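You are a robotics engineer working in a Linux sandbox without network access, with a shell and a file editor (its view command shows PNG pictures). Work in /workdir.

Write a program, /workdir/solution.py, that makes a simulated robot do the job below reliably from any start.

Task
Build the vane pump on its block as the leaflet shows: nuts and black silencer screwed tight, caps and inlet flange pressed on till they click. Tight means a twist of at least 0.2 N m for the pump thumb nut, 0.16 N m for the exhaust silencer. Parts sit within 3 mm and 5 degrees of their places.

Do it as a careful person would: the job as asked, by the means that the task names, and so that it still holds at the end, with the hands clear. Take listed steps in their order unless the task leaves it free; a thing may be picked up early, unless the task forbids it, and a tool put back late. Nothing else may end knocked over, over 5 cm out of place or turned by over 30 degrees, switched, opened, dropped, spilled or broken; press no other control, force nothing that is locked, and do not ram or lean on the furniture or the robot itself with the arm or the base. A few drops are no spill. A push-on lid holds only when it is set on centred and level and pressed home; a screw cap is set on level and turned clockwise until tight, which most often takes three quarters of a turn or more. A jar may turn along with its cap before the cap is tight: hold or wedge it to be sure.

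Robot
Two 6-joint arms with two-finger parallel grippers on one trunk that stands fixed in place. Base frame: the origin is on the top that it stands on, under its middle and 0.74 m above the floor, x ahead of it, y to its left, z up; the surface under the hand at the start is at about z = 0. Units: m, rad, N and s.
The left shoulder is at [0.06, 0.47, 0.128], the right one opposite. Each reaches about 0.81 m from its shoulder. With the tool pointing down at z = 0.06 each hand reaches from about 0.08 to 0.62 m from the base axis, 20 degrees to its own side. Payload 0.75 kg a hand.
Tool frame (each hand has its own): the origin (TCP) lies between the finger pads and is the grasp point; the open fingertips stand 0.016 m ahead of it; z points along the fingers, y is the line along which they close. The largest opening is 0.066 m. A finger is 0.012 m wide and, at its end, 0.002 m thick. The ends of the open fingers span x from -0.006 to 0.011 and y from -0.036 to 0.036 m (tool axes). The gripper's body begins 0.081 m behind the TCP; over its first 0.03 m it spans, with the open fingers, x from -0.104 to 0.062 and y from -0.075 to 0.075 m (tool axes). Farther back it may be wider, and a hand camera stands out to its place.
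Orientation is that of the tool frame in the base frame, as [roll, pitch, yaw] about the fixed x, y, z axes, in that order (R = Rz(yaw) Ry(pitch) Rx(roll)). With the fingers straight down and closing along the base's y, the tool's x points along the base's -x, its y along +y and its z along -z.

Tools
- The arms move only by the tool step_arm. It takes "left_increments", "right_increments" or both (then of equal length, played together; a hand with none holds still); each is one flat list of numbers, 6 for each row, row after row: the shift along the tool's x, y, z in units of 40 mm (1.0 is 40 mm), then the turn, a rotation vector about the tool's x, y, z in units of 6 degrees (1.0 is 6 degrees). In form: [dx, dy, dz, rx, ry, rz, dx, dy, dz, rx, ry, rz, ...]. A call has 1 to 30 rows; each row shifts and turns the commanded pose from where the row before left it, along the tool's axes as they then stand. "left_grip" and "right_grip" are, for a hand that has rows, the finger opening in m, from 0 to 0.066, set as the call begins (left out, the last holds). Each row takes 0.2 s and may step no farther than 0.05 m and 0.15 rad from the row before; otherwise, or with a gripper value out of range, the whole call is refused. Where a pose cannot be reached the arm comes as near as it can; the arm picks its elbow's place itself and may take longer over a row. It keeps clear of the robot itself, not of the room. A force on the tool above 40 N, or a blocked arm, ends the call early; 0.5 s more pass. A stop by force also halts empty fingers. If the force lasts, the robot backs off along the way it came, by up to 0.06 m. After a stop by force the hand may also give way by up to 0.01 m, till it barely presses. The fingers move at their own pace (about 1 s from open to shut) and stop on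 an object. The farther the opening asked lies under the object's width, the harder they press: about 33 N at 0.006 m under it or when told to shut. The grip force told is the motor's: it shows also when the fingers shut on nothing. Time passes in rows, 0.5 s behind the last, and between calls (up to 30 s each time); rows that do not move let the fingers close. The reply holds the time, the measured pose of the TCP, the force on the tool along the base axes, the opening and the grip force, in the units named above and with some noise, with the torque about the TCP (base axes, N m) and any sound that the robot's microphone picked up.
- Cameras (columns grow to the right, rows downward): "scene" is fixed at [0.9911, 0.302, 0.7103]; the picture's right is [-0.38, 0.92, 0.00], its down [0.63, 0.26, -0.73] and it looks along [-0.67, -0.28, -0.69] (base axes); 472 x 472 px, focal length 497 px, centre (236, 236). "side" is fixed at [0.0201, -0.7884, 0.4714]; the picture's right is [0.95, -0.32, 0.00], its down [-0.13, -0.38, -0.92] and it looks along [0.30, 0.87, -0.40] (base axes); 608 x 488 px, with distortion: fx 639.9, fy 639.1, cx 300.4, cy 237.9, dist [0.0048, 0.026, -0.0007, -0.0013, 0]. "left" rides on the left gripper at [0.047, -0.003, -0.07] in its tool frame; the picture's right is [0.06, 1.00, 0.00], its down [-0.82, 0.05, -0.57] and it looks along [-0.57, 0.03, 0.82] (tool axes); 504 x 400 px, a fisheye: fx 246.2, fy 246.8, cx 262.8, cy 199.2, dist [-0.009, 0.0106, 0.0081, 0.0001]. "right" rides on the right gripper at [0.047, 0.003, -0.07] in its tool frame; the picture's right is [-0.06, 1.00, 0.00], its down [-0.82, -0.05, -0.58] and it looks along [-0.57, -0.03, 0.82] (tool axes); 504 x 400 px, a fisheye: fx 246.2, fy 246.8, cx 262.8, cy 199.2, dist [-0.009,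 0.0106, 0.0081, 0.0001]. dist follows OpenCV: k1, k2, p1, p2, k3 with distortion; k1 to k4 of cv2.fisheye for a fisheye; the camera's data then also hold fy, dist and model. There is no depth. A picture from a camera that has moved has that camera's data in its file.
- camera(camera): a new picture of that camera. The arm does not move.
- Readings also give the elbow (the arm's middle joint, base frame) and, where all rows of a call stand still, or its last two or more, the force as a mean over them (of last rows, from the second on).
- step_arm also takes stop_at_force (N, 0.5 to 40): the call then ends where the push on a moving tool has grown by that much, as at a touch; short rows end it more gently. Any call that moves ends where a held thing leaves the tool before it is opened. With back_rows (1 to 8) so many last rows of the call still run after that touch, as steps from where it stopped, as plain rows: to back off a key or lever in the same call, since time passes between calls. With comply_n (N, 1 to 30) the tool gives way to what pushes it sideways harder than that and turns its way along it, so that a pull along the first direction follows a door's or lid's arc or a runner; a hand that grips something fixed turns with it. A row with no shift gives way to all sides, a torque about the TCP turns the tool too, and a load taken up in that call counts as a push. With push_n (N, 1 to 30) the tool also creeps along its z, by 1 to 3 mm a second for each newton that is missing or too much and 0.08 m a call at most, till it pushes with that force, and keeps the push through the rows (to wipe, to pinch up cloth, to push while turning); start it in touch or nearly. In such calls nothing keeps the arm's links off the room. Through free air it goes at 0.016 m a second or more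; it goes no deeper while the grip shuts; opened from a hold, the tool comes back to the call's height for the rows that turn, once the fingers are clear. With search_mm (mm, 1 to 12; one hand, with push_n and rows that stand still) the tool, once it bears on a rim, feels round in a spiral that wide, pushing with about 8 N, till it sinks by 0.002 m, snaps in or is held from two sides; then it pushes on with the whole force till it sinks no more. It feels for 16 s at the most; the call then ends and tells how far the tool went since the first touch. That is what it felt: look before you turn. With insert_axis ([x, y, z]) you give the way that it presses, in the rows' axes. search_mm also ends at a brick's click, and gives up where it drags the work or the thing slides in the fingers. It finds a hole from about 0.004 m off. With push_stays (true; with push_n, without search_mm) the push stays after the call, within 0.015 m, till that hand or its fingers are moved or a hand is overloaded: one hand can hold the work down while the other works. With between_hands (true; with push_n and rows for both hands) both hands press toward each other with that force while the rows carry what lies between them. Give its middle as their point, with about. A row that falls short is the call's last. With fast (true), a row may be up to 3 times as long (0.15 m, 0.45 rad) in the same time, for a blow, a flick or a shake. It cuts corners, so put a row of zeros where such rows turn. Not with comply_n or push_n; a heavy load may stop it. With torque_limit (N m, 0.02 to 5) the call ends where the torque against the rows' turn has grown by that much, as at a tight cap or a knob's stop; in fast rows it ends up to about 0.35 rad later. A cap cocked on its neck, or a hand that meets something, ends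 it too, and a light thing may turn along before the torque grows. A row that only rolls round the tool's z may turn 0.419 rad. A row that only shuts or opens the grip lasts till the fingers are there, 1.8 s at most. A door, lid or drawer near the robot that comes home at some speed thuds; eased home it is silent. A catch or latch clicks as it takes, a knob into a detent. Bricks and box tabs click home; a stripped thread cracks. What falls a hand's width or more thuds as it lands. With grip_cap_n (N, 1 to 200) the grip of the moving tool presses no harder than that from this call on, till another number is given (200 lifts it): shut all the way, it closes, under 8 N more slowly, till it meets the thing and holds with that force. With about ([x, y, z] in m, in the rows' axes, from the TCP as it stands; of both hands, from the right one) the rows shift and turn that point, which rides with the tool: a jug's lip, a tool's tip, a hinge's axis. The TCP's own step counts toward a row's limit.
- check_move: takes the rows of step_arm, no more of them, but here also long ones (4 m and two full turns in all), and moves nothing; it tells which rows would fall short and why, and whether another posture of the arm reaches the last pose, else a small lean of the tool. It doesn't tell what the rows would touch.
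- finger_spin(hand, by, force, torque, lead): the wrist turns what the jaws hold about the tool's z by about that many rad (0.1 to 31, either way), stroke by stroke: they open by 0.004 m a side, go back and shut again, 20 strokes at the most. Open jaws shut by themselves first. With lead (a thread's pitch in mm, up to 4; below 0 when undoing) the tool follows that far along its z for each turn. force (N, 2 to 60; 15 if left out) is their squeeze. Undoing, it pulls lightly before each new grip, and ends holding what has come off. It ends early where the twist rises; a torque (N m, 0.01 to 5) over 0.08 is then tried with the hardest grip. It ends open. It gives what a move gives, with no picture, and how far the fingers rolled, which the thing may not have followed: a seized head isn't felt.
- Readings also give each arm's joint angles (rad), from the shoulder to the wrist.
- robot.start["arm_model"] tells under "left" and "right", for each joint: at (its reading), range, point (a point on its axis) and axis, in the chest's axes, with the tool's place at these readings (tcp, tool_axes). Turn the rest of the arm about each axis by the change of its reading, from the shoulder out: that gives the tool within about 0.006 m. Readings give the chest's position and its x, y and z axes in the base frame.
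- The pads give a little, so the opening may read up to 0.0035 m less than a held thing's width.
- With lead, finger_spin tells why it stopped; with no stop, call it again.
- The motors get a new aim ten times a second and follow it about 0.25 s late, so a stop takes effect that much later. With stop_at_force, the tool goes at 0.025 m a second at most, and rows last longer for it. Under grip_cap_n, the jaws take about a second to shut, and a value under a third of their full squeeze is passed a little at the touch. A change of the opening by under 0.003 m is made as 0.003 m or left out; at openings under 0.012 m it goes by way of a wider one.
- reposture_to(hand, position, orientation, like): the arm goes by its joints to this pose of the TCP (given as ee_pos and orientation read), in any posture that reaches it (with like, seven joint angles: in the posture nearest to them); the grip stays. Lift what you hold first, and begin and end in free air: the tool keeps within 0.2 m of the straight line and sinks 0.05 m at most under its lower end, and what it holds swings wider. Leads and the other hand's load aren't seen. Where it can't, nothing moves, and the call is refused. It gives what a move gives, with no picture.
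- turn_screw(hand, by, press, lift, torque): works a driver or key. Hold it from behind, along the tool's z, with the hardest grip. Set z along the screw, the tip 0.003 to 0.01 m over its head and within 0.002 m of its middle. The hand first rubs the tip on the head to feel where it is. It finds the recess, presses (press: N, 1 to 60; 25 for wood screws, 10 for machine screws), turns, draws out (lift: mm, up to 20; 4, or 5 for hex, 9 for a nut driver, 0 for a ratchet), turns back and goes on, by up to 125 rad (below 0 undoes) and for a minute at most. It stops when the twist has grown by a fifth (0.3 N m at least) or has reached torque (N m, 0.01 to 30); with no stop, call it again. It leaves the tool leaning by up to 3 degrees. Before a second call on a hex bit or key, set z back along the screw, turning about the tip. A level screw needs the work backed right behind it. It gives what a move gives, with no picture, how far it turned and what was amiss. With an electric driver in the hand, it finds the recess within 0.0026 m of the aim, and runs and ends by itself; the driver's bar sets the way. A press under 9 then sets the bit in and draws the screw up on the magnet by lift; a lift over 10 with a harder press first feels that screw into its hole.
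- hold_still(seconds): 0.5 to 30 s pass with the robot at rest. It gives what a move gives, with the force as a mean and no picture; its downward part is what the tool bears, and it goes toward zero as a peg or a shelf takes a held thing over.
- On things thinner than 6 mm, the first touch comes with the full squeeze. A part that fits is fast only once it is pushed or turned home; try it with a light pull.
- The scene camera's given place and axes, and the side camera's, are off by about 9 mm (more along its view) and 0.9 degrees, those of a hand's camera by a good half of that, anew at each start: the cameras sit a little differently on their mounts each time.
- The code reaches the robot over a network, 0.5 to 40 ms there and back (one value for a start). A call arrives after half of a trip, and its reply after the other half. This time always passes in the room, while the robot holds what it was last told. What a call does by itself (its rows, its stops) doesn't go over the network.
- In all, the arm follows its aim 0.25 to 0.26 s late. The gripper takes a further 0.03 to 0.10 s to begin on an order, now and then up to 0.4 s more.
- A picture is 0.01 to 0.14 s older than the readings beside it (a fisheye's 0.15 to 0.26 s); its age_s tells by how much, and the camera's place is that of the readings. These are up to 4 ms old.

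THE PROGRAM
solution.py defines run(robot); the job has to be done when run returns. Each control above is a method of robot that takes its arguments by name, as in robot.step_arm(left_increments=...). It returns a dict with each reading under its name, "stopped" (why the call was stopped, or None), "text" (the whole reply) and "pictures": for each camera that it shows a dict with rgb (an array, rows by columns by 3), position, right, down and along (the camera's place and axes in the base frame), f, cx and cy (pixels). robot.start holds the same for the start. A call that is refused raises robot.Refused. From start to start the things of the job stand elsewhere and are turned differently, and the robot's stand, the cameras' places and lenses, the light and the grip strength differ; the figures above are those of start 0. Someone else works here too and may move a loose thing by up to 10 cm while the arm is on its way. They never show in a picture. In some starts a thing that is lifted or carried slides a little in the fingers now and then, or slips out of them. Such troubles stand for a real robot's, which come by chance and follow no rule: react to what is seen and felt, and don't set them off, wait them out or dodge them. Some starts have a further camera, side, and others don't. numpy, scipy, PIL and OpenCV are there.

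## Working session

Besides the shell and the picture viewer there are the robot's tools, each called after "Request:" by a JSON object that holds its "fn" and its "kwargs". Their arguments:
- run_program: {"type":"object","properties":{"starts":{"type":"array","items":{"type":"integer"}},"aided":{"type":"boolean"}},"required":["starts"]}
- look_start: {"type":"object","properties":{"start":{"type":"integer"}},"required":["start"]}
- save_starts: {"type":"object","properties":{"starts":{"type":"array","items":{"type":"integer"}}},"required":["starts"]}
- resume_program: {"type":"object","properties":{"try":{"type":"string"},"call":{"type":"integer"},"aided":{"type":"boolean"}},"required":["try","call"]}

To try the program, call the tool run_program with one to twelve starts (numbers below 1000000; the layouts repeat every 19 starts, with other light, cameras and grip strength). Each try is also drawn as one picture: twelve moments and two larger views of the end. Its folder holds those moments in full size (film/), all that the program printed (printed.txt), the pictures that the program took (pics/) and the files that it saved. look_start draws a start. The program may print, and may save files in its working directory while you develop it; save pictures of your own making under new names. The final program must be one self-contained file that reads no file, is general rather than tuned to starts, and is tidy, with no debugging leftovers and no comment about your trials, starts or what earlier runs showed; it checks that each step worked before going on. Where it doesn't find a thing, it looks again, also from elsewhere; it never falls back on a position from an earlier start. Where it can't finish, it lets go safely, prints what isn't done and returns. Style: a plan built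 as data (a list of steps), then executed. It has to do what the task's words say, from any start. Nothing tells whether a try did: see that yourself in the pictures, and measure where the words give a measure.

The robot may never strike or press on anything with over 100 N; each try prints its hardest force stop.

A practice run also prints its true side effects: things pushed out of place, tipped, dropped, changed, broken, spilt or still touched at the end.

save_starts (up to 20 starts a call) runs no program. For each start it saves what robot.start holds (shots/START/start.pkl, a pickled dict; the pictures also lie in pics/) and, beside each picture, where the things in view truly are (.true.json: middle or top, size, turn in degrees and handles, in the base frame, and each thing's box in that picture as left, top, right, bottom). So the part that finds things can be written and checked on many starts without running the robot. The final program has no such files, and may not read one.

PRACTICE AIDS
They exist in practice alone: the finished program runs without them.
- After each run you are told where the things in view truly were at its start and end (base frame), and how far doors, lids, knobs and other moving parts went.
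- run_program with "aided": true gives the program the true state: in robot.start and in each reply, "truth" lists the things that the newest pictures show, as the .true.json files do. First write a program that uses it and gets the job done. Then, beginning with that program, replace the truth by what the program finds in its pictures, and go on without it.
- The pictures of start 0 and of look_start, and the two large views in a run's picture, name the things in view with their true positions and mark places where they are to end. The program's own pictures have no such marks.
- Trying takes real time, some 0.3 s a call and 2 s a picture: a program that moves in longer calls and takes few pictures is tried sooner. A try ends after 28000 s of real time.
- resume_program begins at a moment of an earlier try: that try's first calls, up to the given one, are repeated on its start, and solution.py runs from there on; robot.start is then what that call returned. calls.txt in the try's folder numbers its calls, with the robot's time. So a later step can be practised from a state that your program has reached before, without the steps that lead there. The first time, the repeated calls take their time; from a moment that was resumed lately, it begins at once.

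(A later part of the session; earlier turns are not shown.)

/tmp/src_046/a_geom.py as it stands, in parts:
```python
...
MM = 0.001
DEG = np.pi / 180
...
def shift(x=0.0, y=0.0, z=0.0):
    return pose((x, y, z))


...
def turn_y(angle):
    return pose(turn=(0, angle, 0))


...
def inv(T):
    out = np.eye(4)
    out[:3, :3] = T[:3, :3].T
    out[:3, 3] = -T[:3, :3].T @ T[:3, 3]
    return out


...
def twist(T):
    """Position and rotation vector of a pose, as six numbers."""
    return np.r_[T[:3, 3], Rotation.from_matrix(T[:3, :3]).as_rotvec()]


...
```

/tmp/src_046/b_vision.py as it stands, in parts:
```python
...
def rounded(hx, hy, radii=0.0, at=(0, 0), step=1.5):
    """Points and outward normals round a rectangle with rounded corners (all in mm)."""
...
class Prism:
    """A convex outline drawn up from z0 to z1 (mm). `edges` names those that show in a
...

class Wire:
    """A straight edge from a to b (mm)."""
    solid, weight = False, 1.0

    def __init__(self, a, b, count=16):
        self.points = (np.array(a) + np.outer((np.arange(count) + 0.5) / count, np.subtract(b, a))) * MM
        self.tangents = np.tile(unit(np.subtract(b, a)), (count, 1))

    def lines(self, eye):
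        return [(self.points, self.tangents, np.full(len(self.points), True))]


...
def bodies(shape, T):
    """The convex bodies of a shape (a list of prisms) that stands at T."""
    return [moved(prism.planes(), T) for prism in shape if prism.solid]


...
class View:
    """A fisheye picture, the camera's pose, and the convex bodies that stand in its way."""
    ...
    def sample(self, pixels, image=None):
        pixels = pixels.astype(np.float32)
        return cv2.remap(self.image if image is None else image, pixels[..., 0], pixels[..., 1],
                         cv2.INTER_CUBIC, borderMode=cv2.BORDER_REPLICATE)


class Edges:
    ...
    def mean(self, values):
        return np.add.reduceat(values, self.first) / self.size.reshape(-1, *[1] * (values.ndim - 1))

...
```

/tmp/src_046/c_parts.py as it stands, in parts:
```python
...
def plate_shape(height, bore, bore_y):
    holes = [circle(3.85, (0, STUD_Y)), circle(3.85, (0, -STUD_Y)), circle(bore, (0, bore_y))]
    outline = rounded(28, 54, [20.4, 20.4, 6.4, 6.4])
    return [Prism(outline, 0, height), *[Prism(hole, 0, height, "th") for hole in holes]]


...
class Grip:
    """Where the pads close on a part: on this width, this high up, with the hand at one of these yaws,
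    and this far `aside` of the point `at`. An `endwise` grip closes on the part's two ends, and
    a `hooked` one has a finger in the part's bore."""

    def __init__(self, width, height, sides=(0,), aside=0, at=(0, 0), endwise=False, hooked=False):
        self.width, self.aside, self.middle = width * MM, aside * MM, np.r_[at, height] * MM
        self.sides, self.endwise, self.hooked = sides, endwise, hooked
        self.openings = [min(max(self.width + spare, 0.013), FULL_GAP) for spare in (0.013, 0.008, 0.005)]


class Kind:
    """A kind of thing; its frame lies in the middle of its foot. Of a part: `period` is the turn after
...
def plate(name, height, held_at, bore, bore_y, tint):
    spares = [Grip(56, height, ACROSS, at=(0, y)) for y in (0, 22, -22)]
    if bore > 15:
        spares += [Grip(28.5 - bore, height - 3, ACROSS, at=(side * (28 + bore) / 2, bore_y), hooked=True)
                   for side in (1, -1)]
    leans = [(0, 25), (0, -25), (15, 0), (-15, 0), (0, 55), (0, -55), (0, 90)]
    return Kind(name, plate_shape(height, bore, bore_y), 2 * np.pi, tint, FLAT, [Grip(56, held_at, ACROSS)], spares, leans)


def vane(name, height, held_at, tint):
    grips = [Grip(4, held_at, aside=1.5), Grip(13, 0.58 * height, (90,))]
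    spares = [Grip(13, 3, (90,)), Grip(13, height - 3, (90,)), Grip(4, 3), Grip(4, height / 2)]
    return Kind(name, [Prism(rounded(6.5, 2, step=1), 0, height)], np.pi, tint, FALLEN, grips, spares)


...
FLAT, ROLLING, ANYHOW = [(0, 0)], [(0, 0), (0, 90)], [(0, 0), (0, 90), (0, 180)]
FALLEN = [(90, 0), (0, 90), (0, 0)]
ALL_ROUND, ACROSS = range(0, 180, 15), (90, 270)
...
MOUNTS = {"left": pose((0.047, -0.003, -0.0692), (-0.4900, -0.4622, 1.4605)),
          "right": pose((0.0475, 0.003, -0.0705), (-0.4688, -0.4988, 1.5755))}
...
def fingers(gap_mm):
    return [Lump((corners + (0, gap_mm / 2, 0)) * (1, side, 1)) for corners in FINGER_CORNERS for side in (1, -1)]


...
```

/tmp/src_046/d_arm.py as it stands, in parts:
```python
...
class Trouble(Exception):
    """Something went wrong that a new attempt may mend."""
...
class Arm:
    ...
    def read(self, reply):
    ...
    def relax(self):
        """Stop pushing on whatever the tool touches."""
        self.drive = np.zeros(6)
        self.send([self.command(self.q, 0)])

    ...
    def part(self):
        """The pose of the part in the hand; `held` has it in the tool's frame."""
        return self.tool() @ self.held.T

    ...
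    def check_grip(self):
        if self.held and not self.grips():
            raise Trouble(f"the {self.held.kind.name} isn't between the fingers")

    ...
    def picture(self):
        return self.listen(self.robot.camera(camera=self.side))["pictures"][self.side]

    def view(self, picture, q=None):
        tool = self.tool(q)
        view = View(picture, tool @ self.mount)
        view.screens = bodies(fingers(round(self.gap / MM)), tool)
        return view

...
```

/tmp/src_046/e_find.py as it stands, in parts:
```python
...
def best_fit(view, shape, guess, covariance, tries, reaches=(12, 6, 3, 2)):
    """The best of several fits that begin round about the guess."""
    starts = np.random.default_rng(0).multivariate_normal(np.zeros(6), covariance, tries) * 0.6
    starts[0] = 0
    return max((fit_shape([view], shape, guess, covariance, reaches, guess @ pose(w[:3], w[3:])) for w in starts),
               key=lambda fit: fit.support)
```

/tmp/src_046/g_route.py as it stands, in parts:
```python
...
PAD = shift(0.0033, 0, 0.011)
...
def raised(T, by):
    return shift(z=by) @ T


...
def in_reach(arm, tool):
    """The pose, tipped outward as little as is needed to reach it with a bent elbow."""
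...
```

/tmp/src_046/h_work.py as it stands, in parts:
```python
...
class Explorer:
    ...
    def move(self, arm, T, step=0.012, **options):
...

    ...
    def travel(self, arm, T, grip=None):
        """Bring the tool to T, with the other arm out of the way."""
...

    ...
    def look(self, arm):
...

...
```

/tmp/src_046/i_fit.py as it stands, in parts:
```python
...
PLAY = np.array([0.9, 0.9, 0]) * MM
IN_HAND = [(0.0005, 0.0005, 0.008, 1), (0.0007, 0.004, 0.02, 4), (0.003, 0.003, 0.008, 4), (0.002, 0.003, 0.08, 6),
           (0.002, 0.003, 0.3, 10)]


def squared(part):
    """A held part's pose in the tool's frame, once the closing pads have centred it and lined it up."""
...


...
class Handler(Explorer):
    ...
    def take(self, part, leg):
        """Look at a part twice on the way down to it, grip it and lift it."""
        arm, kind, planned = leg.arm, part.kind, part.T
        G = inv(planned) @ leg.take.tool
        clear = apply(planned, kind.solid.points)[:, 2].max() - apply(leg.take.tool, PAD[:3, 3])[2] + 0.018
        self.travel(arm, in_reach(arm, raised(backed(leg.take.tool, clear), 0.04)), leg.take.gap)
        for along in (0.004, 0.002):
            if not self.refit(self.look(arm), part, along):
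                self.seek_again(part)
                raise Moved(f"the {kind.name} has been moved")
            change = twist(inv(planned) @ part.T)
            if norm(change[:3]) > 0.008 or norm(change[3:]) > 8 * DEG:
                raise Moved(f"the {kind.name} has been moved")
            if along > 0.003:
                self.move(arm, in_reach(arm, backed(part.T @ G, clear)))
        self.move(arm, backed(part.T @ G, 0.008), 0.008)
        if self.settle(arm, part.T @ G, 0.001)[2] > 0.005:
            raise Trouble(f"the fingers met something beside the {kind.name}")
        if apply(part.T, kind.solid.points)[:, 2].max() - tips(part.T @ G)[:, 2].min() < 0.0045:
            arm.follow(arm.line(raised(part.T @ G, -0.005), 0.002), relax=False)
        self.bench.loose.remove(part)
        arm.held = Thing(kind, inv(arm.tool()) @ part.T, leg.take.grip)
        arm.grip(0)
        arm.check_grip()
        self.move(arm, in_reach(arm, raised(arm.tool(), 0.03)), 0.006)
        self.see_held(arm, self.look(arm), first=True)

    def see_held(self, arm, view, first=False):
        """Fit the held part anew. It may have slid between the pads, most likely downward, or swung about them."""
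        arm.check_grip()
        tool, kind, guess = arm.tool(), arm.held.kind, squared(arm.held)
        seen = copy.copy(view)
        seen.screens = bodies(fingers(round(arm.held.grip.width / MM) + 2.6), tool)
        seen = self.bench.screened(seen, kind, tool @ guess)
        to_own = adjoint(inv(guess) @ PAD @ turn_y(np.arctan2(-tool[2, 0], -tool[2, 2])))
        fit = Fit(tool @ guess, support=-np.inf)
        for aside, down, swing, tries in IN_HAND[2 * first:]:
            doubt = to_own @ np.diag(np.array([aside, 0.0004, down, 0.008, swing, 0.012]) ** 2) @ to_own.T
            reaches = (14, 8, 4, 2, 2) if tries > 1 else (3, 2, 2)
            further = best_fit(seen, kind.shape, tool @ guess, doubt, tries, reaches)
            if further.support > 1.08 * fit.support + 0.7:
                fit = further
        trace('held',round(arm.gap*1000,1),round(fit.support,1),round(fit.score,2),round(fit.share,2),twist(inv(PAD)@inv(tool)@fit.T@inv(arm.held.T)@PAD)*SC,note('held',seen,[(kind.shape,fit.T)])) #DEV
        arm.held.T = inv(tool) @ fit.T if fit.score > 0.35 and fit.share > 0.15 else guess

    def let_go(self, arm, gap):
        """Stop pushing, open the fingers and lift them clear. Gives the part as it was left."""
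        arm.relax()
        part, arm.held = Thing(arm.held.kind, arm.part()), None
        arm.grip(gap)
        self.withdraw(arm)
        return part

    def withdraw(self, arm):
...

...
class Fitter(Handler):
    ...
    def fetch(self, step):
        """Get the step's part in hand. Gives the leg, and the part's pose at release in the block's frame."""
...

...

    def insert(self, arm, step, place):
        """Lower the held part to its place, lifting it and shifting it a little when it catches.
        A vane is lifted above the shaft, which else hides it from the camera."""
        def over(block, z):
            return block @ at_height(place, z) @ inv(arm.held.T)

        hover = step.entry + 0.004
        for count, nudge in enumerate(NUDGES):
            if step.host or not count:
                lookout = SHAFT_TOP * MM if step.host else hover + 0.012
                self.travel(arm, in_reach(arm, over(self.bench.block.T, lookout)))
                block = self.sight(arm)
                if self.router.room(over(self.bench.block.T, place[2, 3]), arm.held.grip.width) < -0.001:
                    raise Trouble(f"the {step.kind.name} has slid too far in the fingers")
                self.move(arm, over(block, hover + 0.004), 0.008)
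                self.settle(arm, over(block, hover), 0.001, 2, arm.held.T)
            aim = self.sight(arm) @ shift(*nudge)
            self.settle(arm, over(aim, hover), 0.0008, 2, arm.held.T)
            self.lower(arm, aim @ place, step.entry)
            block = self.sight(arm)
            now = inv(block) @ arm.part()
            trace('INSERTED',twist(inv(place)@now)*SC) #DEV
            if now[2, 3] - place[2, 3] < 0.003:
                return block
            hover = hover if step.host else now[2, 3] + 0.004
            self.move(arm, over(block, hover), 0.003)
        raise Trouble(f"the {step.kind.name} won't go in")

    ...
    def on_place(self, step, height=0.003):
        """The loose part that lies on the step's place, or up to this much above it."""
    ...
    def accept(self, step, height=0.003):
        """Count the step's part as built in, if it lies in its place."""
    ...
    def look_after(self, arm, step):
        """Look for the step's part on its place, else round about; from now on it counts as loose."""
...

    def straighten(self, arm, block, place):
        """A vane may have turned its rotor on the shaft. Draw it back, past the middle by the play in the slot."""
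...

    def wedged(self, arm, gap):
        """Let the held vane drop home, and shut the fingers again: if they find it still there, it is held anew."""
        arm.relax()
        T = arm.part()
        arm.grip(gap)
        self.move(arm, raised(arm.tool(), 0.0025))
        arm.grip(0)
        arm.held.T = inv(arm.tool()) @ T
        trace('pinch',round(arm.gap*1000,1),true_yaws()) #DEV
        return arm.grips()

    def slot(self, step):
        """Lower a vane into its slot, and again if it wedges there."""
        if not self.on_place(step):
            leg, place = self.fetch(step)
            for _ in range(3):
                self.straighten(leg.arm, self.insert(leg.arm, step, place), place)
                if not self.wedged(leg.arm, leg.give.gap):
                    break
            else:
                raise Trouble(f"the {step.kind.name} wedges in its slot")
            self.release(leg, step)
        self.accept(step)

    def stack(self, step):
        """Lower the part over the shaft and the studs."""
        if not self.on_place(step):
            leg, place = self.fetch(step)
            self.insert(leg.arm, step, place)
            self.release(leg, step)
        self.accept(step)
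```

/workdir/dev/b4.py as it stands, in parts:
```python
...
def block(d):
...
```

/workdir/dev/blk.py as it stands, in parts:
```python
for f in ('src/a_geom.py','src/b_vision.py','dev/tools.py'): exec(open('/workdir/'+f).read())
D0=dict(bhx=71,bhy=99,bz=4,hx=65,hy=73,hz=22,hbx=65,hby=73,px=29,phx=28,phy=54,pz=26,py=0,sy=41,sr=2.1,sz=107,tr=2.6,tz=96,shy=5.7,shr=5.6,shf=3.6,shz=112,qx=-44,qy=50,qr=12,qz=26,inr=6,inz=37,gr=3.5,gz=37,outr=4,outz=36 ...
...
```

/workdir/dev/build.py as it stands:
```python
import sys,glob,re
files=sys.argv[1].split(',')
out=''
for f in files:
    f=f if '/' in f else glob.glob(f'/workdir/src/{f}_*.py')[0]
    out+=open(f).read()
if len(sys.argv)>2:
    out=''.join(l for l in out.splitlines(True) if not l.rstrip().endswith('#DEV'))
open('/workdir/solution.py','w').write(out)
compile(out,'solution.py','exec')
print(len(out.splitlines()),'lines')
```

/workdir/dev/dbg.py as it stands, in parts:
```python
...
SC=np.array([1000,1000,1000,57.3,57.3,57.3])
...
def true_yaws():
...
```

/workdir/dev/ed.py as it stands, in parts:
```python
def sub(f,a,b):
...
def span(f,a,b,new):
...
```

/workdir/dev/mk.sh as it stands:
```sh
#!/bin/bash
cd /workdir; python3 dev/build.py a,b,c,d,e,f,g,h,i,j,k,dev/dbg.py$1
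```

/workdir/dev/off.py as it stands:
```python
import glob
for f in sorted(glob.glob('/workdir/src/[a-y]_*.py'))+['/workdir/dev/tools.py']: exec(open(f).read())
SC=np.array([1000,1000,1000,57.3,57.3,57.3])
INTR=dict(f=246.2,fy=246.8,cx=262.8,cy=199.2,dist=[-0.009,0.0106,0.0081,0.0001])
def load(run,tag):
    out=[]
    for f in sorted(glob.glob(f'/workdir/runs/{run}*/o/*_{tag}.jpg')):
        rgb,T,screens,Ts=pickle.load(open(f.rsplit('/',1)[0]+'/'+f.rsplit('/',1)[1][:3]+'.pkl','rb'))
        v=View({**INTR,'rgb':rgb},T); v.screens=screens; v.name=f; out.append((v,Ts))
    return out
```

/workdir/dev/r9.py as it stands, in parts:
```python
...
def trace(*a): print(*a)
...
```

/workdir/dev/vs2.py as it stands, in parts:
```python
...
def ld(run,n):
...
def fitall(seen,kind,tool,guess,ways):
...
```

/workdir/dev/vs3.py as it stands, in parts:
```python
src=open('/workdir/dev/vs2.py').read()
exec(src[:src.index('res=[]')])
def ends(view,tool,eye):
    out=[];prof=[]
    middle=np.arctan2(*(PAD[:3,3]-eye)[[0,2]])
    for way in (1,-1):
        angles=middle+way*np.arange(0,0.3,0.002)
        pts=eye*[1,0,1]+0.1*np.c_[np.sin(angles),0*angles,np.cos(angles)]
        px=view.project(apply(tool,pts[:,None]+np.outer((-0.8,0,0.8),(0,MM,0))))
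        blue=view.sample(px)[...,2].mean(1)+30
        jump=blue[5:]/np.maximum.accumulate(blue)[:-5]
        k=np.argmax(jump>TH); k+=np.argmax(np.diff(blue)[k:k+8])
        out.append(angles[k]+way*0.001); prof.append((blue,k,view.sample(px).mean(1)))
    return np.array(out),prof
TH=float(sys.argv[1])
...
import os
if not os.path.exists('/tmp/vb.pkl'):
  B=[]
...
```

View /workdir/v/a.png

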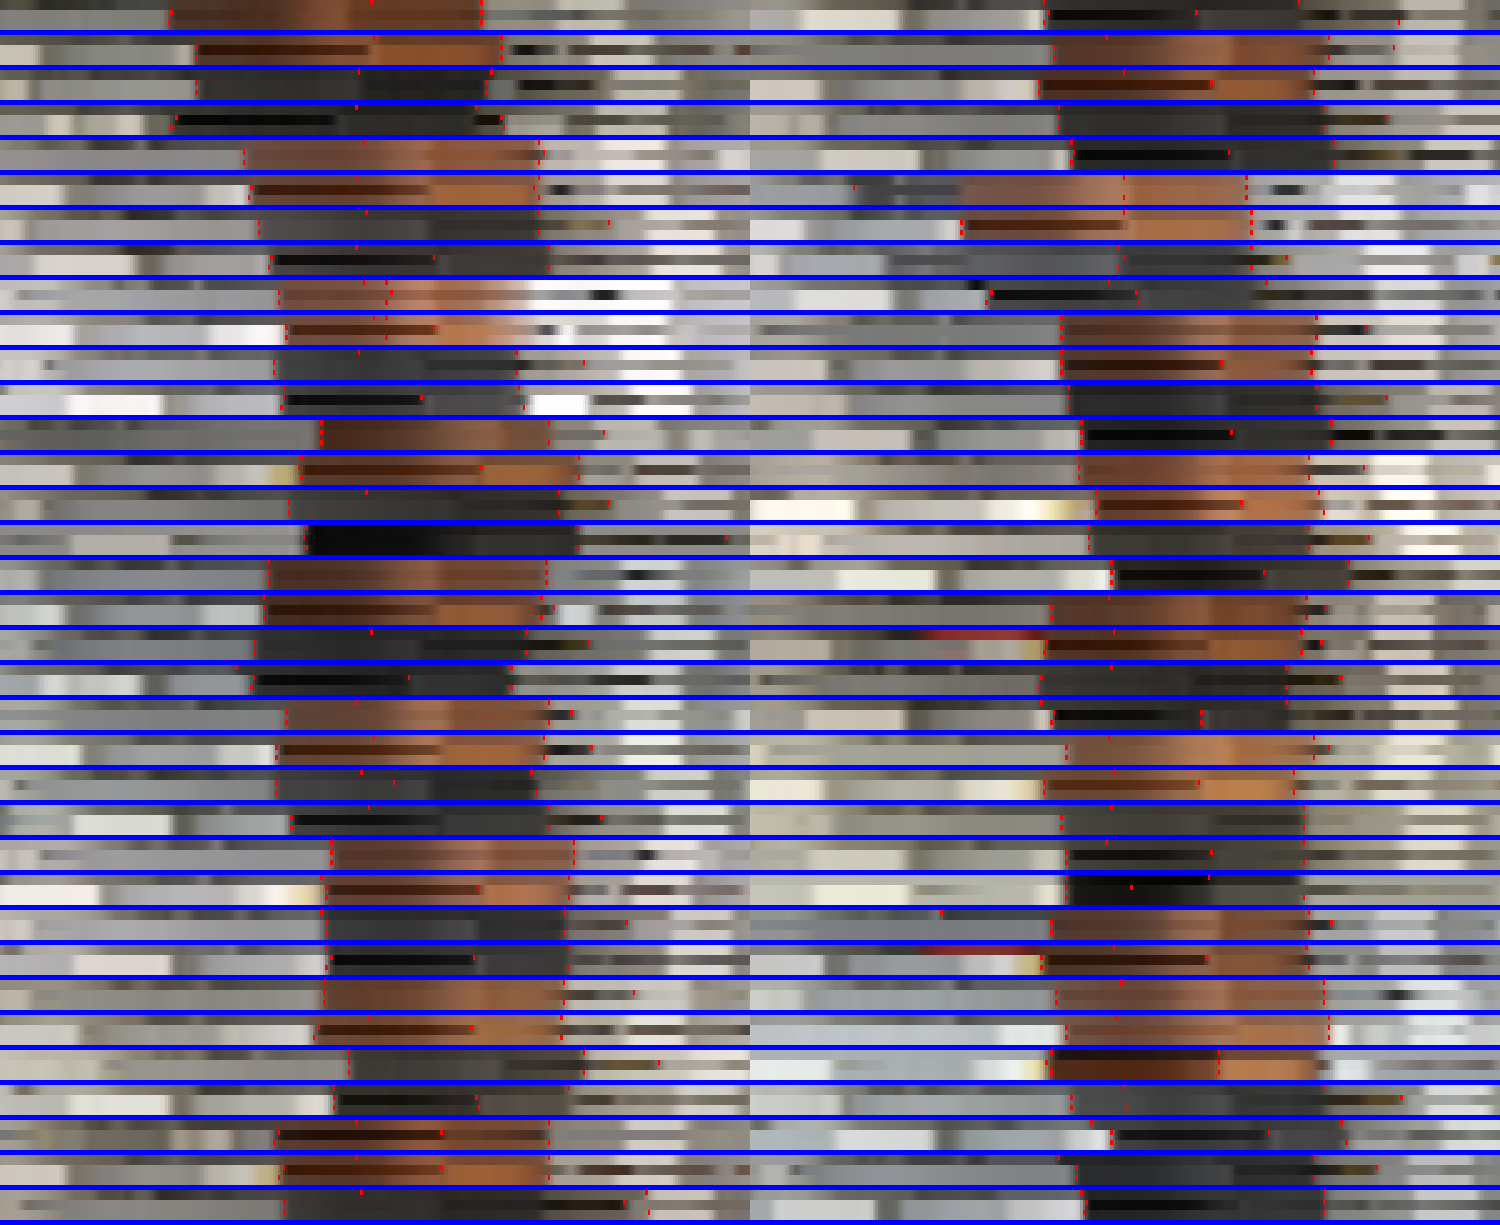

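```bash
cd /workdir; python3 - <<'E'
s=open('dev/vs3.py').read()
s=s.replace("""        blue=view.sample(px)[...,2].mean(1)+30
        jump=blue[5:]/np.maximum.accumulate(blue)[:-5]
        k=np.argmax(jump>TH); k+=np.argmax(np.diff(blue)[k:k+8])
""","""        blue=np.maximum(view.sample(px)[...,2].mean(1),TH*np.percentile(view.image[...,2],70))
        jump=blue[5:]/np.maximum.accumulate(blue)[:-5]
        k=np.argmax(jump); k+=np.argmax(np.diff(blue)[k:k+5])
""")
open('dev/vs3.py','w').write(s)
E
for t in 0.2 0.3 0.4 0.5; do python3 dev/vs3.py $t | tail -5 | head -3 | tr '\n' ' '; echo; done; python3 dev/vs3.py 0.35
```

```text
[[0.1 0.3]  [0.7 0.1]  [0.1 0.1]] [[ 0.3 -0.1] 
[[0.1 0.3]  [0.7 0.1]  [0.1 0.1]] [[ 0.3 -0.1] 
[[0.2 0.5]  [0.7 0.1]  [0.2 0.1]] [[ 0.4 -0.8] 
[[0.4 0.8]  [0.7 0.1]  [0.3 0.1]] [[  0.7 -40. ] 
239 26 brown [0.2 0.1] [0.2 0.1] [ 0.2 -0.4]
239 39 brown [  0.3 -12.6] [0.3 0.2] [0.3 0.2]
239 93 black [24.8 -4.2] [ 0.7 -0.3] [ 0.7 -0.3]
239 118 black [25.  -8.1] [ 7.3 -1.2] [ 7.3 -6.1]
240 28 brown [  0.5 -19.3] [ 1.5 -0.6] [ 0.5 -0.6]
240 41 brown [0.5 1.6] [-0.5 -0.4] [ 0.5 -0.4]
240 107 black [  0.6 -45.2] [14.4 -0.4] [ 0.6 -0.4]
240 130 black [-0.  -0.6] [-22.2  -0.2] [-0.  -0.6]
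241 26 brown [  0.4 -15.1] [ 0.4 -0.4] [ 0.4 -0.4]
241 39 brown [ -3.3 -27. ] [4.6 0.6] [-3.3  0.6]
241 90 black [-0.  -0.2] [13.3 -0.2] [-0.  -0.2]
241 101 black [-0.4  0.4] [1.6 0.4] [ 0.6 -0.1]
242 26 brown [0.2 0.5] [11.   0.5] [ 0.2 -0.4]
242 37 brown [ 0.9 -0. ] [ 0.9 -0.5] [ 0.9 -0. ]
242 87 black [-0.2 -0.5] [ 9.7 -0.5] [ 0.8 -0.5]
242 104 black [0.2 0.4] [29.2 -0. ] [0.2 0.4]
243 26 brown [ 1.  -0.7] [1.  0.3] [1.  0.3]
243 45 brown [ 0.8 -0.4] [3.3 0.6] [4.3 0.6]
243 97 black [ 24.5 -40. ] [12.7 -0.6] [24.5 -0.6]
243 110 black [ 0.6 -0.2] [1.6 3.2] [0.6 2.7]
244 26 brown [  0.5 -17.2] [5.  0.1] [0.5 0.1]
244 51 brown [ 0.4 -0.3] [ 9.7 -0.3] [ 0.4 -0.3]
244 103 black [23.   0.1] [1.3 0.1] [1.3 0.1]
244 120 black [1.5 0.3] [11.9  0.3] [23.7  0.3]
245 30 brown [-0.1 -0.2] [-0.1 -0.2] [-0.1 -0.2]
245 43 brown [-0.2 -0.6] [7.2 0.4] [-0.2  0.4]
245 89 black [-0.2 -0.3] [12.1  0.7] [-0.2  0.7]
245 100 black [18.9 -0.4] [18.9  0.1] [-0.3 -0.4]
246 26 brown [-0.2  0.5] [13.6  0.5] [-0.2  0.5]
246 39 brown [-0.  0.] [10.3  0. ] [-0.  0.]
246 85 black [-0.1 -0. ] [14.7 -0. ] [-0.1 -0. ]
246 96 black [ 0.2 -0.7] [9.  0.3] [0.2 0.3]
247 26 brown [  0.6 -18.3] [-0.4 -0.6] [ 0.6 -0.6]
247 39 brown [ 0.6 -0.5] [ 0.6 -0. ] [ 0.6 -0.5]
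247 91 black [ 21.3 -26. ] [17.4 -0.5] [21.8 -0.5]
247 104 black [19.6 -0.3] [20.6 -0.3] [19.6 -0.3]
248 33 brown [ 1.  -0.5] [13.8  0.5] [1.  0.5]
248 52 brown [  0.6 -19.1] [9.5 0. ] [0.6 0. ]
248 98 black [ 0.4 -0.3] [12.7  0.2] [0.4 0.2]
248 123 black [ 0.4 -0.3] [27.5  0.7] [0.4 0.2]
250 32 brown [ 0.3 31.7] [  0.3 -21.4] [  0.3 -21.4]
250 45 brown [  0.8 -36.3] [ 0.8 -0.3] [ 0.8 -0.3]
250 97 black [  3.3 -35.5] [ 10.2 -15.8] [  3.3 -16.8]
250 110 black [  3.7 -36.8] [23.9  0.1] [3.7 0.1]
251 26 brown [ 0.2 -0.2] [10.1 -0.2] [ 0.2 -0.2]
251 39 brown [-0.2  0. ] [1.8 0. ] [-0.2  0. ]
251 109 black [-0.1 -0.2] [13.7  0.3] [-0.1  0.3]
251 120 black [ 0.4 -0.1] [22.6 -0.1] [ 0.4 -0.1]
252 26 brown [ 0.  -0.6] [10.9 -0.1] [ 0.  -0.1]
252 39 brown [-0.1 -0.3] [0.9 0.2] [0.9 0.2]
252 89 black [ 0.  -0.3] [11.8  0.2] [0.  0.2]
252 102 black [-0.  -0.1] [ 9.3 -0.1] [-0.  -0.1]
253 38 brown [  0.8 -44.7] [4.7 1.1] [0.8 1.1]
253 51 brown [ 14.3 -44.6] [ 4.4 -0.4] [ 0.5 -0.4]
253 107 black [ 20.2 -14.8] [11.4  1. ] [20.2  0.5]
253 126 black [20.8  0.6] [-16.6   3.1] [20.8  2.6]
308 32 brown [0.2 0.5] [ 3.1 -0.4] [ 0.2 -0.4]
308 51 brown [-0.2 -0. ] [2.8 0.4] [-0.2  0.4]
308 97 black [ -0.1 -17. ] [-0.1 -0.7] [-0.1 -0.7]
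308 108 black [-0.2 -0.8] [6.7 0.2] [-0.2  0.2]
308 126 black [0.7 0.9] [8.6 0.9] [0.7 0.9]
310 26 brown [ -0.1 -21.8] [ 4.3 -0.1] [-0.1 -0.1]
310 39 brown [  0.1 -31.1] [ 1.5 -0.1] [ 0.5 -0.1]
312 30 brown [0.4 0.1] [0.4 0.1] [0.4 0.1]
312 49 brown [0.2 0.5] [0.2 0.5] [0.2 0.5]
312 55 brown [0.5 0.7] [ 2.5 -0.3] [0.5 0.7]
312 101 black [18.9 -0.2] [15.  -0.2] [-0.3 -0.2]
312 132 black [0.1 0.4] [1.1 4.4] [1.1 4.4]
310 31 black [ 0.7 -0. ] [13.   3.4] [0.7 3.4]
310 42 black [-0.3  0.4] [-0.3  1.4] [-0.3  0.9]
[[0.2 0.3]
 [0.6 0.1]
 [0.2 0.1]] [[ 0.4 -0.3]
 [ 5.8  0. ]
 [ 0.4  0. ]]
```

```bash
cd /workdir; cat > dev/vs4.py <<'E'
src=open('/workdir/dev/vs2.py').read()
exec(src[:src.index('res=[]')])
B=pickle.load(open('/tmp/vb.pkl','rb'))
W=float(sys.argv[1]); SIDE=float(sys.argv[2])
class K: pass
def withends(kind):
    k=K(); h=kind.height/MM
    ends=[Wire((x,-1.5,z),(x,1.5,z),4) for x in (6.5,-6.5) for z in (0,h)]
    for e in ends: e.weight=W
    k.shape=[Prism(rounded(6.5,2,step=1),0,h,weight=SIDE)]+ends; return k
res=[]
for base,(run,kind,side,((n1,d1),(n2,d2))) in list(zip(B,cases)):
    r1,T1,s1,P1=ld(run,n1); r2,T2,s2,P2=ld(run,n2)
    tool=T2@inv(MOUNTS[side])
    comp=View({**INTR,'rgb':np.maximum(r1,r2)},T2); comp.screens=s2
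    rel=lambda H: (twist(inv(PAD)@H@inv(base)@PAD)*SC)[[0,2,4]]
    out=[rel(fitall(comp,withends(kind),tool,PAD@turn_y(sw*DEG)@inv(PAD)@base,IN_HAND)) for sw in (0,7,-7,15,-15)]
    res.append(out)
    print(run[-3:],n2,kind.name[:5],np.array(out)[:,2],np.array(out)[:,1])
res=np.array(res); print((np.abs(res[:,:,2])>5).mean(0)*100, np.abs(res[:,:,2]).mean(0))
E
(python3 dev/vs4.py 3 0.3 > /tmp/o1.txt & python3 dev/vs4.py 3 0.1 > /tmp/o2.txt; wait); cat /tmp/o1.txt | tail -45; tail -1 /tmp/o2.txt
```

```text
245 89 black [-0.   0.3 -0.4  0.7 -0.8] [0.1 0.5 0.1 0.8 0.1]
245 100 black [ 0.9  1.3 -1.8  1.1  1. ] [ 1.1  1.3 -0.6  1.3  1.2]
246 26 brown [-0.1 -0.1 -0.5  0.2 -0.3] [ 0.1  0.4 -0.1  0.8  0.4]
246 39 brown [ 0.   1.7  1.  28.1  1.5] [-0.   2.2  1.5 -4.7  2.2]
246 85 black [ 0.1  1.1  0.3  1.5 -0. ] [0.1 1.5 1.1 1.9 1. ]
246 96 black [1.4 1.8 1.1 2.2 1.5] [1.1 1.3 1.  1.7 1.3]
247 26 brown [ 1.2  6.5  1.1 21.7  0.9] [ 0.3 -4.1  0.2  0.5  0.3]
247 39 brown [0.2 1.  0.6 0.9 0.9] [-0.   0.7  0.3  0.7  0.7]
247 91 black [0.2 1.2 0.5 1.6 0.1] [-0.2 -0.6 -0.9 -0.4 -0.9]
247 104 black [0.2 1.6 0.9 2.  0.6] [-0.   0.8  0.4  1.   0.3]
248 33 brown [0.2 0.7 0.4 0.6 0.6] [0.  0.6 0.3 0.6 0.6]
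248 52 brown [ 0.1  0.4  0.1 21.9 -0.1] [-0.   0.2 -0.1  2.2 -0.2]
248 98 black [ 0.1  0.9  0.2  1.1 -0.1] [-0.   0.3 -0.   0.5 -0.2]
248 123 black [-0.1  2.4 -0.9  2.9 -1.2] [ 0.   1.8 -0.5  2.1 -0.7]
250 32 brown [-0.   0.  -0.3 -0.1 -0.5] [-0.  -0.2 -0.5 -0.2 -0.4]
250 45 brown [ 0.1  1.3 -0.1  1.1 -0.3] [-0.1  0.6 -0.7  0.5 -0.8]
250 97 black [  0.1   0.5   0.2   0.6 -28.6] [-1.7 -1.4 -1.6 -1.4 -1.4]
250 110 black [0.1 0.8 0.  0.6 0.5] [ 0.   0.1 -0.2  0.   0. ]
251 26 brown [0.2 0.7 0.3 0.6 0.5] [-0.1  0.  -0.3  0.1  0.1]
251 39 brown [0.2 0.7 0.3 0.9 0.5] [-0.1  0.2 -0.2  0.6  0.2]
251 109 black [0.1 1.  0.4 1.4 0.1] [0.  0.5 0.2 0.8 0.2]
251 120 black [ 0.   1.8 -0.7  2.2 -1.1] [-0.   0.9 -0.8  1.2 -1. ]
252 26 brown [-0.   0.1 -0.3  0.  -0. ] [0.  0.4 0.  0.6 0.5]
252 39 brown [1.  7.5 0.9 1.2 1.1] [ 1.2 -3.8  1.1  1.7  1.6]
252 89 black [-0.   0.2 -0.8  3.  -1.1] [0.1 0.5 0.1 2.3 0.2]
252 102 black [ 0.   0.8  0.   1.1 -0.4] [0.  0.9 0.5 1.2 0.4]
253 38 brown [0.8 1.4 1.1 1.4 1.3] [1.4 2.4 2.1 2.4 2.4]
253 51 brown [0.1 0.5 0.2 0.5 0.4] [-0.1 -0.1 -0.4 -0.  -0. ]
253 107 black [1.5 1.9 1.1 2.4 0.8] [0.7 0.9 0.6 1.2 0.6]
253 126 black [-0.6 -0.5 -7.  -0.8 -0.9] [2.8 3.3 0.1 3.2 3.2]
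308 32 brown [0.1 0.4 0.  0.3 0.3] [-0.   0.1 -0.2  0.2  0.1]
308 51 brown [0.2 0.9 0.6 0.8 0.8] [-0.   0.5  0.2  0.6  0.5]
308 97 black [2.  2.4 1.5 2.3 1.1] [0.3 0.5 0.1 0.6 0.1]
308 108 black [ 0.1  0.8  0.1  0.6 -0.3] [-0.   0.2 -0.1  0.3 -0.2]
308 126 black [1.4 1.8 1.1 2.2 0.7] [1.1 1.4 1.1 1.7 1. ]
310 26 brown [ 0.   0.2 -0.1  0.1  0.1] [-0.  -0.1 -0.3 -0.  -0. ]
310 39 brown [-0.1  7.  -6.  20.6 -0.8] [-0.   1.  -0.1  2.  -1.2]
312 30 brown [0.2 0.8 0.5 0.7 0.3] [-0.1  0.2 -0.1  0.2 -0.1]
312 49 brown [0.1 0.6 0.3 4.1 0.2] [ 0.   0.6  0.3 -0.2  0.3]
312 55 brown [1.1 3.8 1.  3.7 0.8] [0.9 0.1 0.7 0.1 0.7]
312 101 black [0.1 1.2 0.5 1.6 0.1] [0.  0.9 0.5 1.1 0.4]
312 132 black [-1.3 -1.8 -2.5 15.1 -5.5] [3.9 3.8 3.4 0.4 1.1]
310 31 black [-1.3 -1.7 -2.4 -2.1 -2.7] [2.8 2.7 2.4 2.7 2.4]
310 42 black [-0.7 -0.7 -1.8 -1.1 -3.7] [ 1.2  1.3  0.6  1.2 -0.7]
[ 0.  10.   4.3 14.3  5.7] [0.5 1.8 0.9 3.8 1.7]
[ 0.   7.1  5.7 14.3  7.1] [0.5 1.6 1.  3.8 2.1]
```

```bash
cd /workdir; cat > dev/vs5.py <<'E'
src=open('/workdir/dev/vs4.py').read()
exec(src[:src.index('res=[]\nfor base')])
res=[]
for base,(run,kind,side,((n1,d1),(n2,d2))) in list(zip(B,cases)):
    r1,T1,s1,P1=ld(run,n1); r2,T2,s2,P2=ld(run,n2)
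    tool=T2@inv(MOUNTS[side]); tool1=T1@inv(MOUNTS[side])
    one=View({**INTR,'rgb':r2},T2); one.screens=s2
    v1=View({**INTR,'rgb':r1},T1); v1.screens=s1
    rel=lambda H: (twist(inv(PAD)@H@inv(base)@PAD)*SC)[[0,2,4]]
    k=withends(kind) if W else kind
    out=[rel(fitall(one,k,tool,shift(z=-d*MM)@base,IN_HAND[:2])) for d in (0,3,6)]
    out+=[rel(fitall(v1,k,tool1,shift(a*MM,0,d*MM)@base,IN_HAND[2:3])) for a,d in ((0.5,-1),(2,0),(-2,0),(0,-5))]
    res.append(out)
res=np.array(res); np.set_printoptions(precision=2)
print(W,'down>2',(np.abs(res[:,:,1])>2).mean(0)*100,'aside>1.2',(np.abs(res[:,:,0])>1.2).mean(0)*100); print(res.mean(0).T,res.std(0).T,sep='\n')
E
(python3 dev/vs5.py 3 0.3 > /tmp/o1.txt & python3 dev/vs5.py 0 1 > /tmp/o2.txt; wait); cat /tmp/o1.txt /tmp/o2.txt
```

```text
3.0 down>2 [ 4.29 11.43  1.43  4.29  2.86  2.86 11.43] aside>1.2 [ 0.    1.43  0.    4.29  2.86  2.86 11.43]
[[-0.07 -0.06 -0.12  0.23  0.19 -0.01  0.73]
 [ 0.19  0.1   0.24 -0.49 -0.4  -0.04 -1.57]
 [ 0.3   0.47  0.47  0.1   0.1   0.15  0.04]]
[[0.27 0.43 0.44 0.57 0.52 0.53 0.87]
 [0.68 1.09 0.88 1.11 0.96 1.   1.97]
 [0.49 0.55 0.56 0.12 0.12 0.12 0.13]]
0.0 down>2 [ 1.43 40.   38.57  0.    0.    0.   10.  ] aside>1.2 [0.   0.   0.   0.   0.   0.   8.57]
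[[-0.04  0.05 -0.04 -0.01 -0.03 -0.41  0.64]
 [ 0.07 -1.09 -2.22  0.01  0.08  0.75 -1.47]
 [ 0.03  0.13  0.12  0.04  0.03  0.06 -0.  ]]
[[0.13 0.35 0.31 0.13 0.12 0.16 0.4 ]
 [0.33 1.5  2.99 0.25 0.25 0.29 0.89]
 [0.07 0.24 0.23 0.05 0.05 0.05 0.05]]
```

```bash
cd /workdir; cat dev/ed.py; python3 - <<'E'
exec(open('dev/ed.py').read())
sub('src/b_vision.py' if 'class Wire' in open('src/b_vision.py').read() else 'src/a_geom.py','''    solid, weight = False, 1.0

    def __init__(self, a, b, count=16):
''','''    solid = False

    def __init__(self, a, b, count=16, weight=1.0):
        self.weight = weight
''')
sub('src/c_parts.py','''    and this far `aside` of the point `at`. An `endwise` grip closes on the part's two ends, and
    a `hooked` one has a finger in the part's bore."""

    def __init__(self, width, height, sides=(0,), aside=0, at=(0, 0), endwise=False, hooked=False):
        self.width, self.aside, self.middle = width * MM, aside * MM, np.r_[at, height] * MM
        self.sides, self.endwise, self.hooked = sides, endwise, hooked
''','''    and this far `aside` of the point `at`. An `endwise` grip closes on the part's two ends, and
    a `hooked` one has a finger in the part's bore. Where the camera sees the part `edge_on`, that
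    gives the edges to go by."""

    def __init__(self, width, height, sides=(0,), aside=0, at=(0, 0), endwise=False, hooked=False, edge_on=None):
        self.width, self.aside, self.middle = width * MM, aside * MM, np.r_[at, height] * MM
        self.sides, self.endwise, self.hooked, self.edge_on = sides, endwise, hooked, edge_on
''')
sub('src/c_parts.py','''    return Kind(name, plate_shape(height, bore, bore_y), 2 * np.pi, tint, FLAT, [Grip(56, held_at, ACROSS)], spares, leans)
''','''    grips = [Grip(56, held_at, ACROSS)]
    return Kind(name, plate_shape(height, bore, bore_y), 2 * np.pi, tint, FLAT, grips, spares, leans)
''')
sub('src/c_parts.py','''    grips = [Grip(4, held_at, aside=1.5), Grip(13, 0.58 * height, (90,))]
    spares = [Grip(13, 3, (90,)), Grip(13, height - 3, (90,)), Grip(4, 3), Grip(4, height / 2)]
    return Kind(name, [Prism(rounded(6.5, 2, step=1), 0, height)], np.pi, tint, FALLEN, grips, spares)
''','''    outline = rounded(6.5, 2, step=1)
    ends = [Wire((x, -1.5, z), (x, 1.5, z), 4, weight=3) for x in (6.5, -6.5) for z in (0, height)]
    edges = [Prism(outline, 0, height, weight=0.3), *ends]
    grips = [Grip(4, held_at, aside=1.5, edge_on=edges), Grip(13, 0.58 * height, (90,))]
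    spares = [Grip(13, 3, (90,)), Grip(13, height - 3, (90,)), *[Grip(4, z, edge_on=edges) for z in (3, height / 2)]]
    return Kind(name, [Prism(outline, 0, height)], np.pi, tint, FALLEN, grips, spares)
''')
sub('src/i_fit.py','''IN_HAND = [(0.0005, 0.0005, 0.008, 1), (0.0007, 0.004, 0.02, 4), (0.003, 0.003, 0.008, 4), (0.002, 0.003, 0.08, 6),
           (0.002, 0.003, 0.3, 10)]
''','''Doubt = namedtuple("Doubt", "aside down swing tries")
SLID = [Doubt(0.0005, 0.0005, 0.008, 1), Doubt(0.0007, 0.004, 0.02, 4)]
SHIFTED = [Doubt(0.003, 0.003, 0.008, 4)]
SWUNG = [Doubt(0.002, 0.003, 0.08, 6), Doubt(0.002, 0.003, 0.3, 10)]
''')
sub('src/i_fit.py','''        self.see_held(arm, self.look(arm), first=True)

    def see_held(self, arm, view, first=False):
        """Fit the held part anew. It may have slid between the pads, most likely downward, or swung about them."""
        arm.check_grip()
        tool, kind, guess = arm.tool(), arm.held.kind, squared(arm.held)
        seen = copy.copy(view)
        seen.screens = bodies(fingers(round(arm.held.grip.width / MM) + 2.6), tool)
''','''        self.see_held(arm, self.look(arm), SHIFTED, SWUNG)

    def see_held(self, arm, view, likely=SLID, unlikely=SHIFTED + SWUNG):
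        """Fit the held part anew: it may have moved between the pads. Seen edge-on, it shows too
        little to tell the unlikely ways from edges behind it."""
        arm.check_grip()
        tool, kind, grip, guess = arm.tool(), arm.held.kind, arm.held.grip, squared(arm.held)
        seen = copy.copy(view)
        seen.screens = bodies(fingers(round(grip.width / MM) + 2.6), tool)
''')
sub('src/i_fit.py','''in IN_HAND[2 * first:]:''','''in likely if grip.edge_on else likely + unlikely:''')
sub('src/i_fit.py','''best_fit(seen, kind.shape, tool @ guess, doubt, tries, reaches)''','''best_fit(seen, grip.edge_on or kind.shape, tool @ guess, doubt, tries, reaches)''')
sub('src/i_fit.py','''    def let_go(self, arm, gap):
''','''    def see_swung(self, arm):
        """Fit a held vane that has met something. Pictures from three places are merged, so that
        it stands out against the lightest of their backgrounds."""
        start, pictures = arm.tool(), []
        for aside in (0.011, -0.011, 0):
            self.move(arm, start @ shift(y=aside))
            pictures.append(arm.picture())
        merged = np.max([picture["rgb"] for picture in pictures], 0)
        self.see_held(arm, arm.view({**pictures[-1], "rgb": merged}), SLID + SHIFTED + SWUNG, [])

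    def let_go(self, arm, gap):
''')
sub('src/i_fit.py','''    def insert(self, arm, step, place):
''','''    def insert(self, arm, step, place, again=False):
''')
sub('src/i_fit.py','''                self.travel(arm, in_reach(arm, over(self.bench.block.T, lookout)))
''','''                self.travel(arm, in_reach(arm, over(self.bench.block.T, lookout)))
                if count or again:
                    self.see_swung(arm)
''')
span('src/i_fit.py','    def wedged(self','    def stack(self','''    def wedged(self, arm, gap):
        """Let the held vane drop home, and shut the fingers again: if they find it still there, it is held anew."""
        arm.relax()
        T = arm.part()
        arm.grip(gap)
        self.move(arm, raised(arm.tool(), 0.004))
        arm.grip(0)
        arm.held.T = inv(arm.tool()) @ T
        trace('pinch',round(arm.gap*1000,1),true_yaws()) #DEV
        return arm.grips()

    def slot(self, step):
        """Lower a vane into its slot, and again if it wedges there."""
        if not self.on_place(step):
            leg, place = self.fetch(step)
            arm = leg.arm
            for count in range(3):
                self.straighten(arm, self.insert(arm, step, place, again=count > 0), place)
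                if not self.wedged(arm, leg.give.gap):
                    break
            else:
                raise Trouble(f"the {step.kind.name} wedges in its slot")
            arm.held = None
            self.withdraw(arm)
            arm.grip(leg.give.gap)
            self.look_after(arm, step)
        self.accept(step)

''')
E
grep -n "def stack" -B3 -A3 src/i_fit.py; dev/mk.sh; python3 -c "import solution"
```

```text
def sub(f,a,b):
    f='/workdir/src/'+f+'.py'; s=open(f).read(); assert s.count(a)==1,(f,a,s.count(a)); open(f,'w').write(s.replace(a,b))
def span(f,a,b,new):
    f='/workdir/src/'+f+'.py'; s=open(f).read(); i=s.index(a); j=s.index(b,i) if b else len(s); open(f,'w').write(s[:i]+new+s[j:])
360-            self.release(leg, step)
361-        self.accept(step)
362-
363:    def stack(self, step):
364-        """Lower the part over the shaft and the studs."""
365-        if not self.on_place(step):
366-            leg, place = self.fetch(step)
2211 lines
Traceback (most recent call last):
  File "<stdin>", line 2, in <module>
  File "<string>", line 2, in sub
FileNotFoundError: [Errno 2] No such file or directory: '/workdir/src/src/b_vision.py.py'
```

```bash
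cd /workdir; python3 - <<'E'
exec(open('dev/ed.py').read())
sub('b_vision' if 'class Wire' in open('src/b_vision.py').read() else 'a_geom','''    solid, weight = False, 1.0

    def __init__(self, a, b, count=16):
''','''    solid = False

    def __init__(self, a, b, count=16, weight=1.0):
        self.weight = weight
''')
sub('c_parts','''    and this far `aside` of the point `at`. An `endwise` grip closes on the part's two ends, and
    a `hooked` one has a finger in the part's bore."""

    def __init__(self, width, height, sides=(0,), aside=0, at=(0, 0), endwise=False, hooked=False):
        self.width, self.aside, self.middle = width * MM, aside * MM, np.r_[at, height] * MM
        self.sides, self.endwise, self.hooked = sides, endwise, hooked
''','''    and this far `aside` of the point `at`. An `endwise` grip closes on the part's two ends, and
    a `hooked` one has a finger in the part's bore. Where the camera sees the part `edge_on`, that
    gives the edges to go by."""

    def __init__(self, width, height, sides=(0,), aside=0, at=(0, 0), endwise=False, hooked=False, edge_on=None):
        self.width, self.aside, self.middle = width * MM, aside * MM, np.r_[at, height] * MM
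        self.sides, self.endwise, self.hooked, self.edge_on = sides, endwise, hooked, edge_on
''')
sub('c_parts','''    return Kind(name, plate_shape(height, bore, bore_y), 2 * np.pi, tint, FLAT, [Grip(56, held_at, ACROSS)], spares, leans)
''','''    grips = [Grip(56, held_at, ACROSS)]
    return Kind(name, plate_shape(height, bore, bore_y), 2 * np.pi, tint, FLAT, grips, spares, leans)
''')
sub('c_parts','''    grips = [Grip(4, held_at, aside=1.5), Grip(13, 0.58 * height, (90,))]
    spares = [Grip(13, 3, (90,)), Grip(13, height - 3, (90,)), Grip(4, 3), Grip(4, height / 2)]
    return Kind(name, [Prism(rounded(6.5, 2, step=1), 0, height)], np.pi, tint, FALLEN, grips, spares)
''','''    outline = rounded(6.5, 2, step=1)
    ends = [Wire((x, -1.5, z), (x, 1.5, z), 4, weight=3) for x in (6.5, -6.5) for z in (0, height)]
    edges = [Prism(outline, 0, height, weight=0.3), *ends]
    grips = [Grip(4, held_at, aside=1.5, edge_on=edges), Grip(13, 0.58 * height, (90,))]
    spares = [Grip(13, 3, (90,)), Grip(13, height - 3, (90,)), *[Grip(4, z, edge_on=edges) for z in (3, height / 2)]]
    return Kind(name, [Prism(outline, 0, height)], np.pi, tint, FALLEN, grips, spares)
''')
sub('i_fit','''IN_HAND = [(0.0005, 0.0005, 0.008, 1), (0.0007, 0.004, 0.02, 4), (0.003, 0.003, 0.008, 4), (0.002, 0.003, 0.08, 6),
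           (0.002, 0.003, 0.3, 10)]
''','''Doubt = namedtuple("Doubt", "aside down swing tries")
SLID = [Doubt(0.0005, 0.0005, 0.008, 1), Doubt(0.0007, 0.004, 0.02, 4)]
SHIFTED = [Doubt(0.003, 0.003, 0.008, 4)]
SWUNG = [Doubt(0.002, 0.003, 0.08, 6), Doubt(0.002, 0.003, 0.3, 10)]
''')
sub('i_fit','''        self.see_held(arm, self.look(arm), first=True)

    def see_held(self, arm, view, first=False):
        """Fit the held part anew. It may have slid between the pads, most likely downward, or swung about them."""
        arm.check_grip()
        tool, kind, guess = arm.tool(), arm.held.kind, squared(arm.held)
        seen = copy.copy(view)
        seen.screens = bodies(fingers(round(arm.held.grip.width / MM) + 2.6), tool)
''','''        self.see_held(arm, self.look(arm), SHIFTED, SWUNG)

    def see_held(self, arm, view, likely=SLID, unlikely=SHIFTED + SWUNG):
        """Fit the held part anew: it may have moved between the pads. Seen edge-on, it shows too
        little to tell the unlikely ways from edges behind it."""
        arm.check_grip()
        tool, kind, grip, guess = arm.tool(), arm.held.kind, arm.held.grip, squared(arm.held)
        seen = copy.copy(view)
        seen.screens = bodies(fingers(round(grip.width / MM) + 2.6), tool)
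''')
sub('i_fit','''in IN_HAND[2 * first:]:''','''in likely if grip.edge_on else likely + unlikely:''')
sub('i_fit','''best_fit(seen, kind.shape, tool @ guess, doubt, tries, reaches)''','''best_fit(seen, grip.edge_on or kind.shape, tool @ guess, doubt, tries, reaches)''')
sub('i_fit','''    def let_go(self, arm, gap):
''','''    def see_swung(self, arm):
        """Fit a held vane that has met something. Pictures from three places are merged, so that
        it stands out against the lightest of their backgrounds."""
        start, pictures = arm.tool(), []
        for aside in (0.011, -0.011, 0):
            self.move(arm, start @ shift(y=aside))
            pictures.append(arm.picture())
        merged = np.max([picture["rgb"] for picture in pictures], 0)
        self.see_held(arm, arm.view({**pictures[-1], "rgb": merged}), SLID + SHIFTED + SWUNG, [])

    def let_go(self, arm, gap):
''')
sub('i_fit','''    def insert(self, arm, step, place):
''','''    def insert(self, arm, step, place, again=False):
''')
sub('i_fit','''                self.travel(arm, in_reach(arm, over(self.bench.block.T, lookout)))
''','''                self.travel(arm, in_reach(arm, over(self.bench.block.T, lookout)))
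                if count or again:
                    self.see_swung(arm)
''')
span('i_fit','    def wedged(self','    def stack(self','''    def wedged(self, arm, gap):
        """Let the held vane drop home, and shut the fingers again: if they find it still there, it is held anew."""
        arm.relax()
        T = arm.part()
        arm.grip(gap)
        self.move(arm, raised(arm.tool(), 0.004))
        arm.grip(0)
        arm.held.T = inv(arm.tool()) @ T
        trace('pinch',round(arm.gap*1000,1),true_yaws()) #DEV
        return arm.grips()

    def slot(self, step):
        """Lower a vane into its slot, and again if it wedges there."""
        if not self.on_place(step):
            leg, place = self.fetch(step)
            arm = leg.arm
            for count in range(3):
                self.straighten(arm, self.insert(arm, step, place, again=count > 0), place)
                if not self.wedged(arm, leg.give.gap):
                    break
            else:
                raise Trouble(f"the {step.kind.name} wedges in its slot")
            arm.held = None
            self.withdraw(arm)
            arm.grip(leg.give.gap)
            self.look_after(arm, step)
        self.accept(step)

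''')
E
dev/mk.sh; python3 -c "import solution"
```

```text
2236 lines
```

```bash
cd /workdir; python3 - <<'E'
exec(open('dev/ed.py').read())
sub('i_fit','''        start, pictures = arm.tool(), []
''','''        start, pictures = raised(arm.tool(), 0.004), []
''')
E
dev/mk.sh; python3 -c "import solution"
```

```text
2236 lines
```

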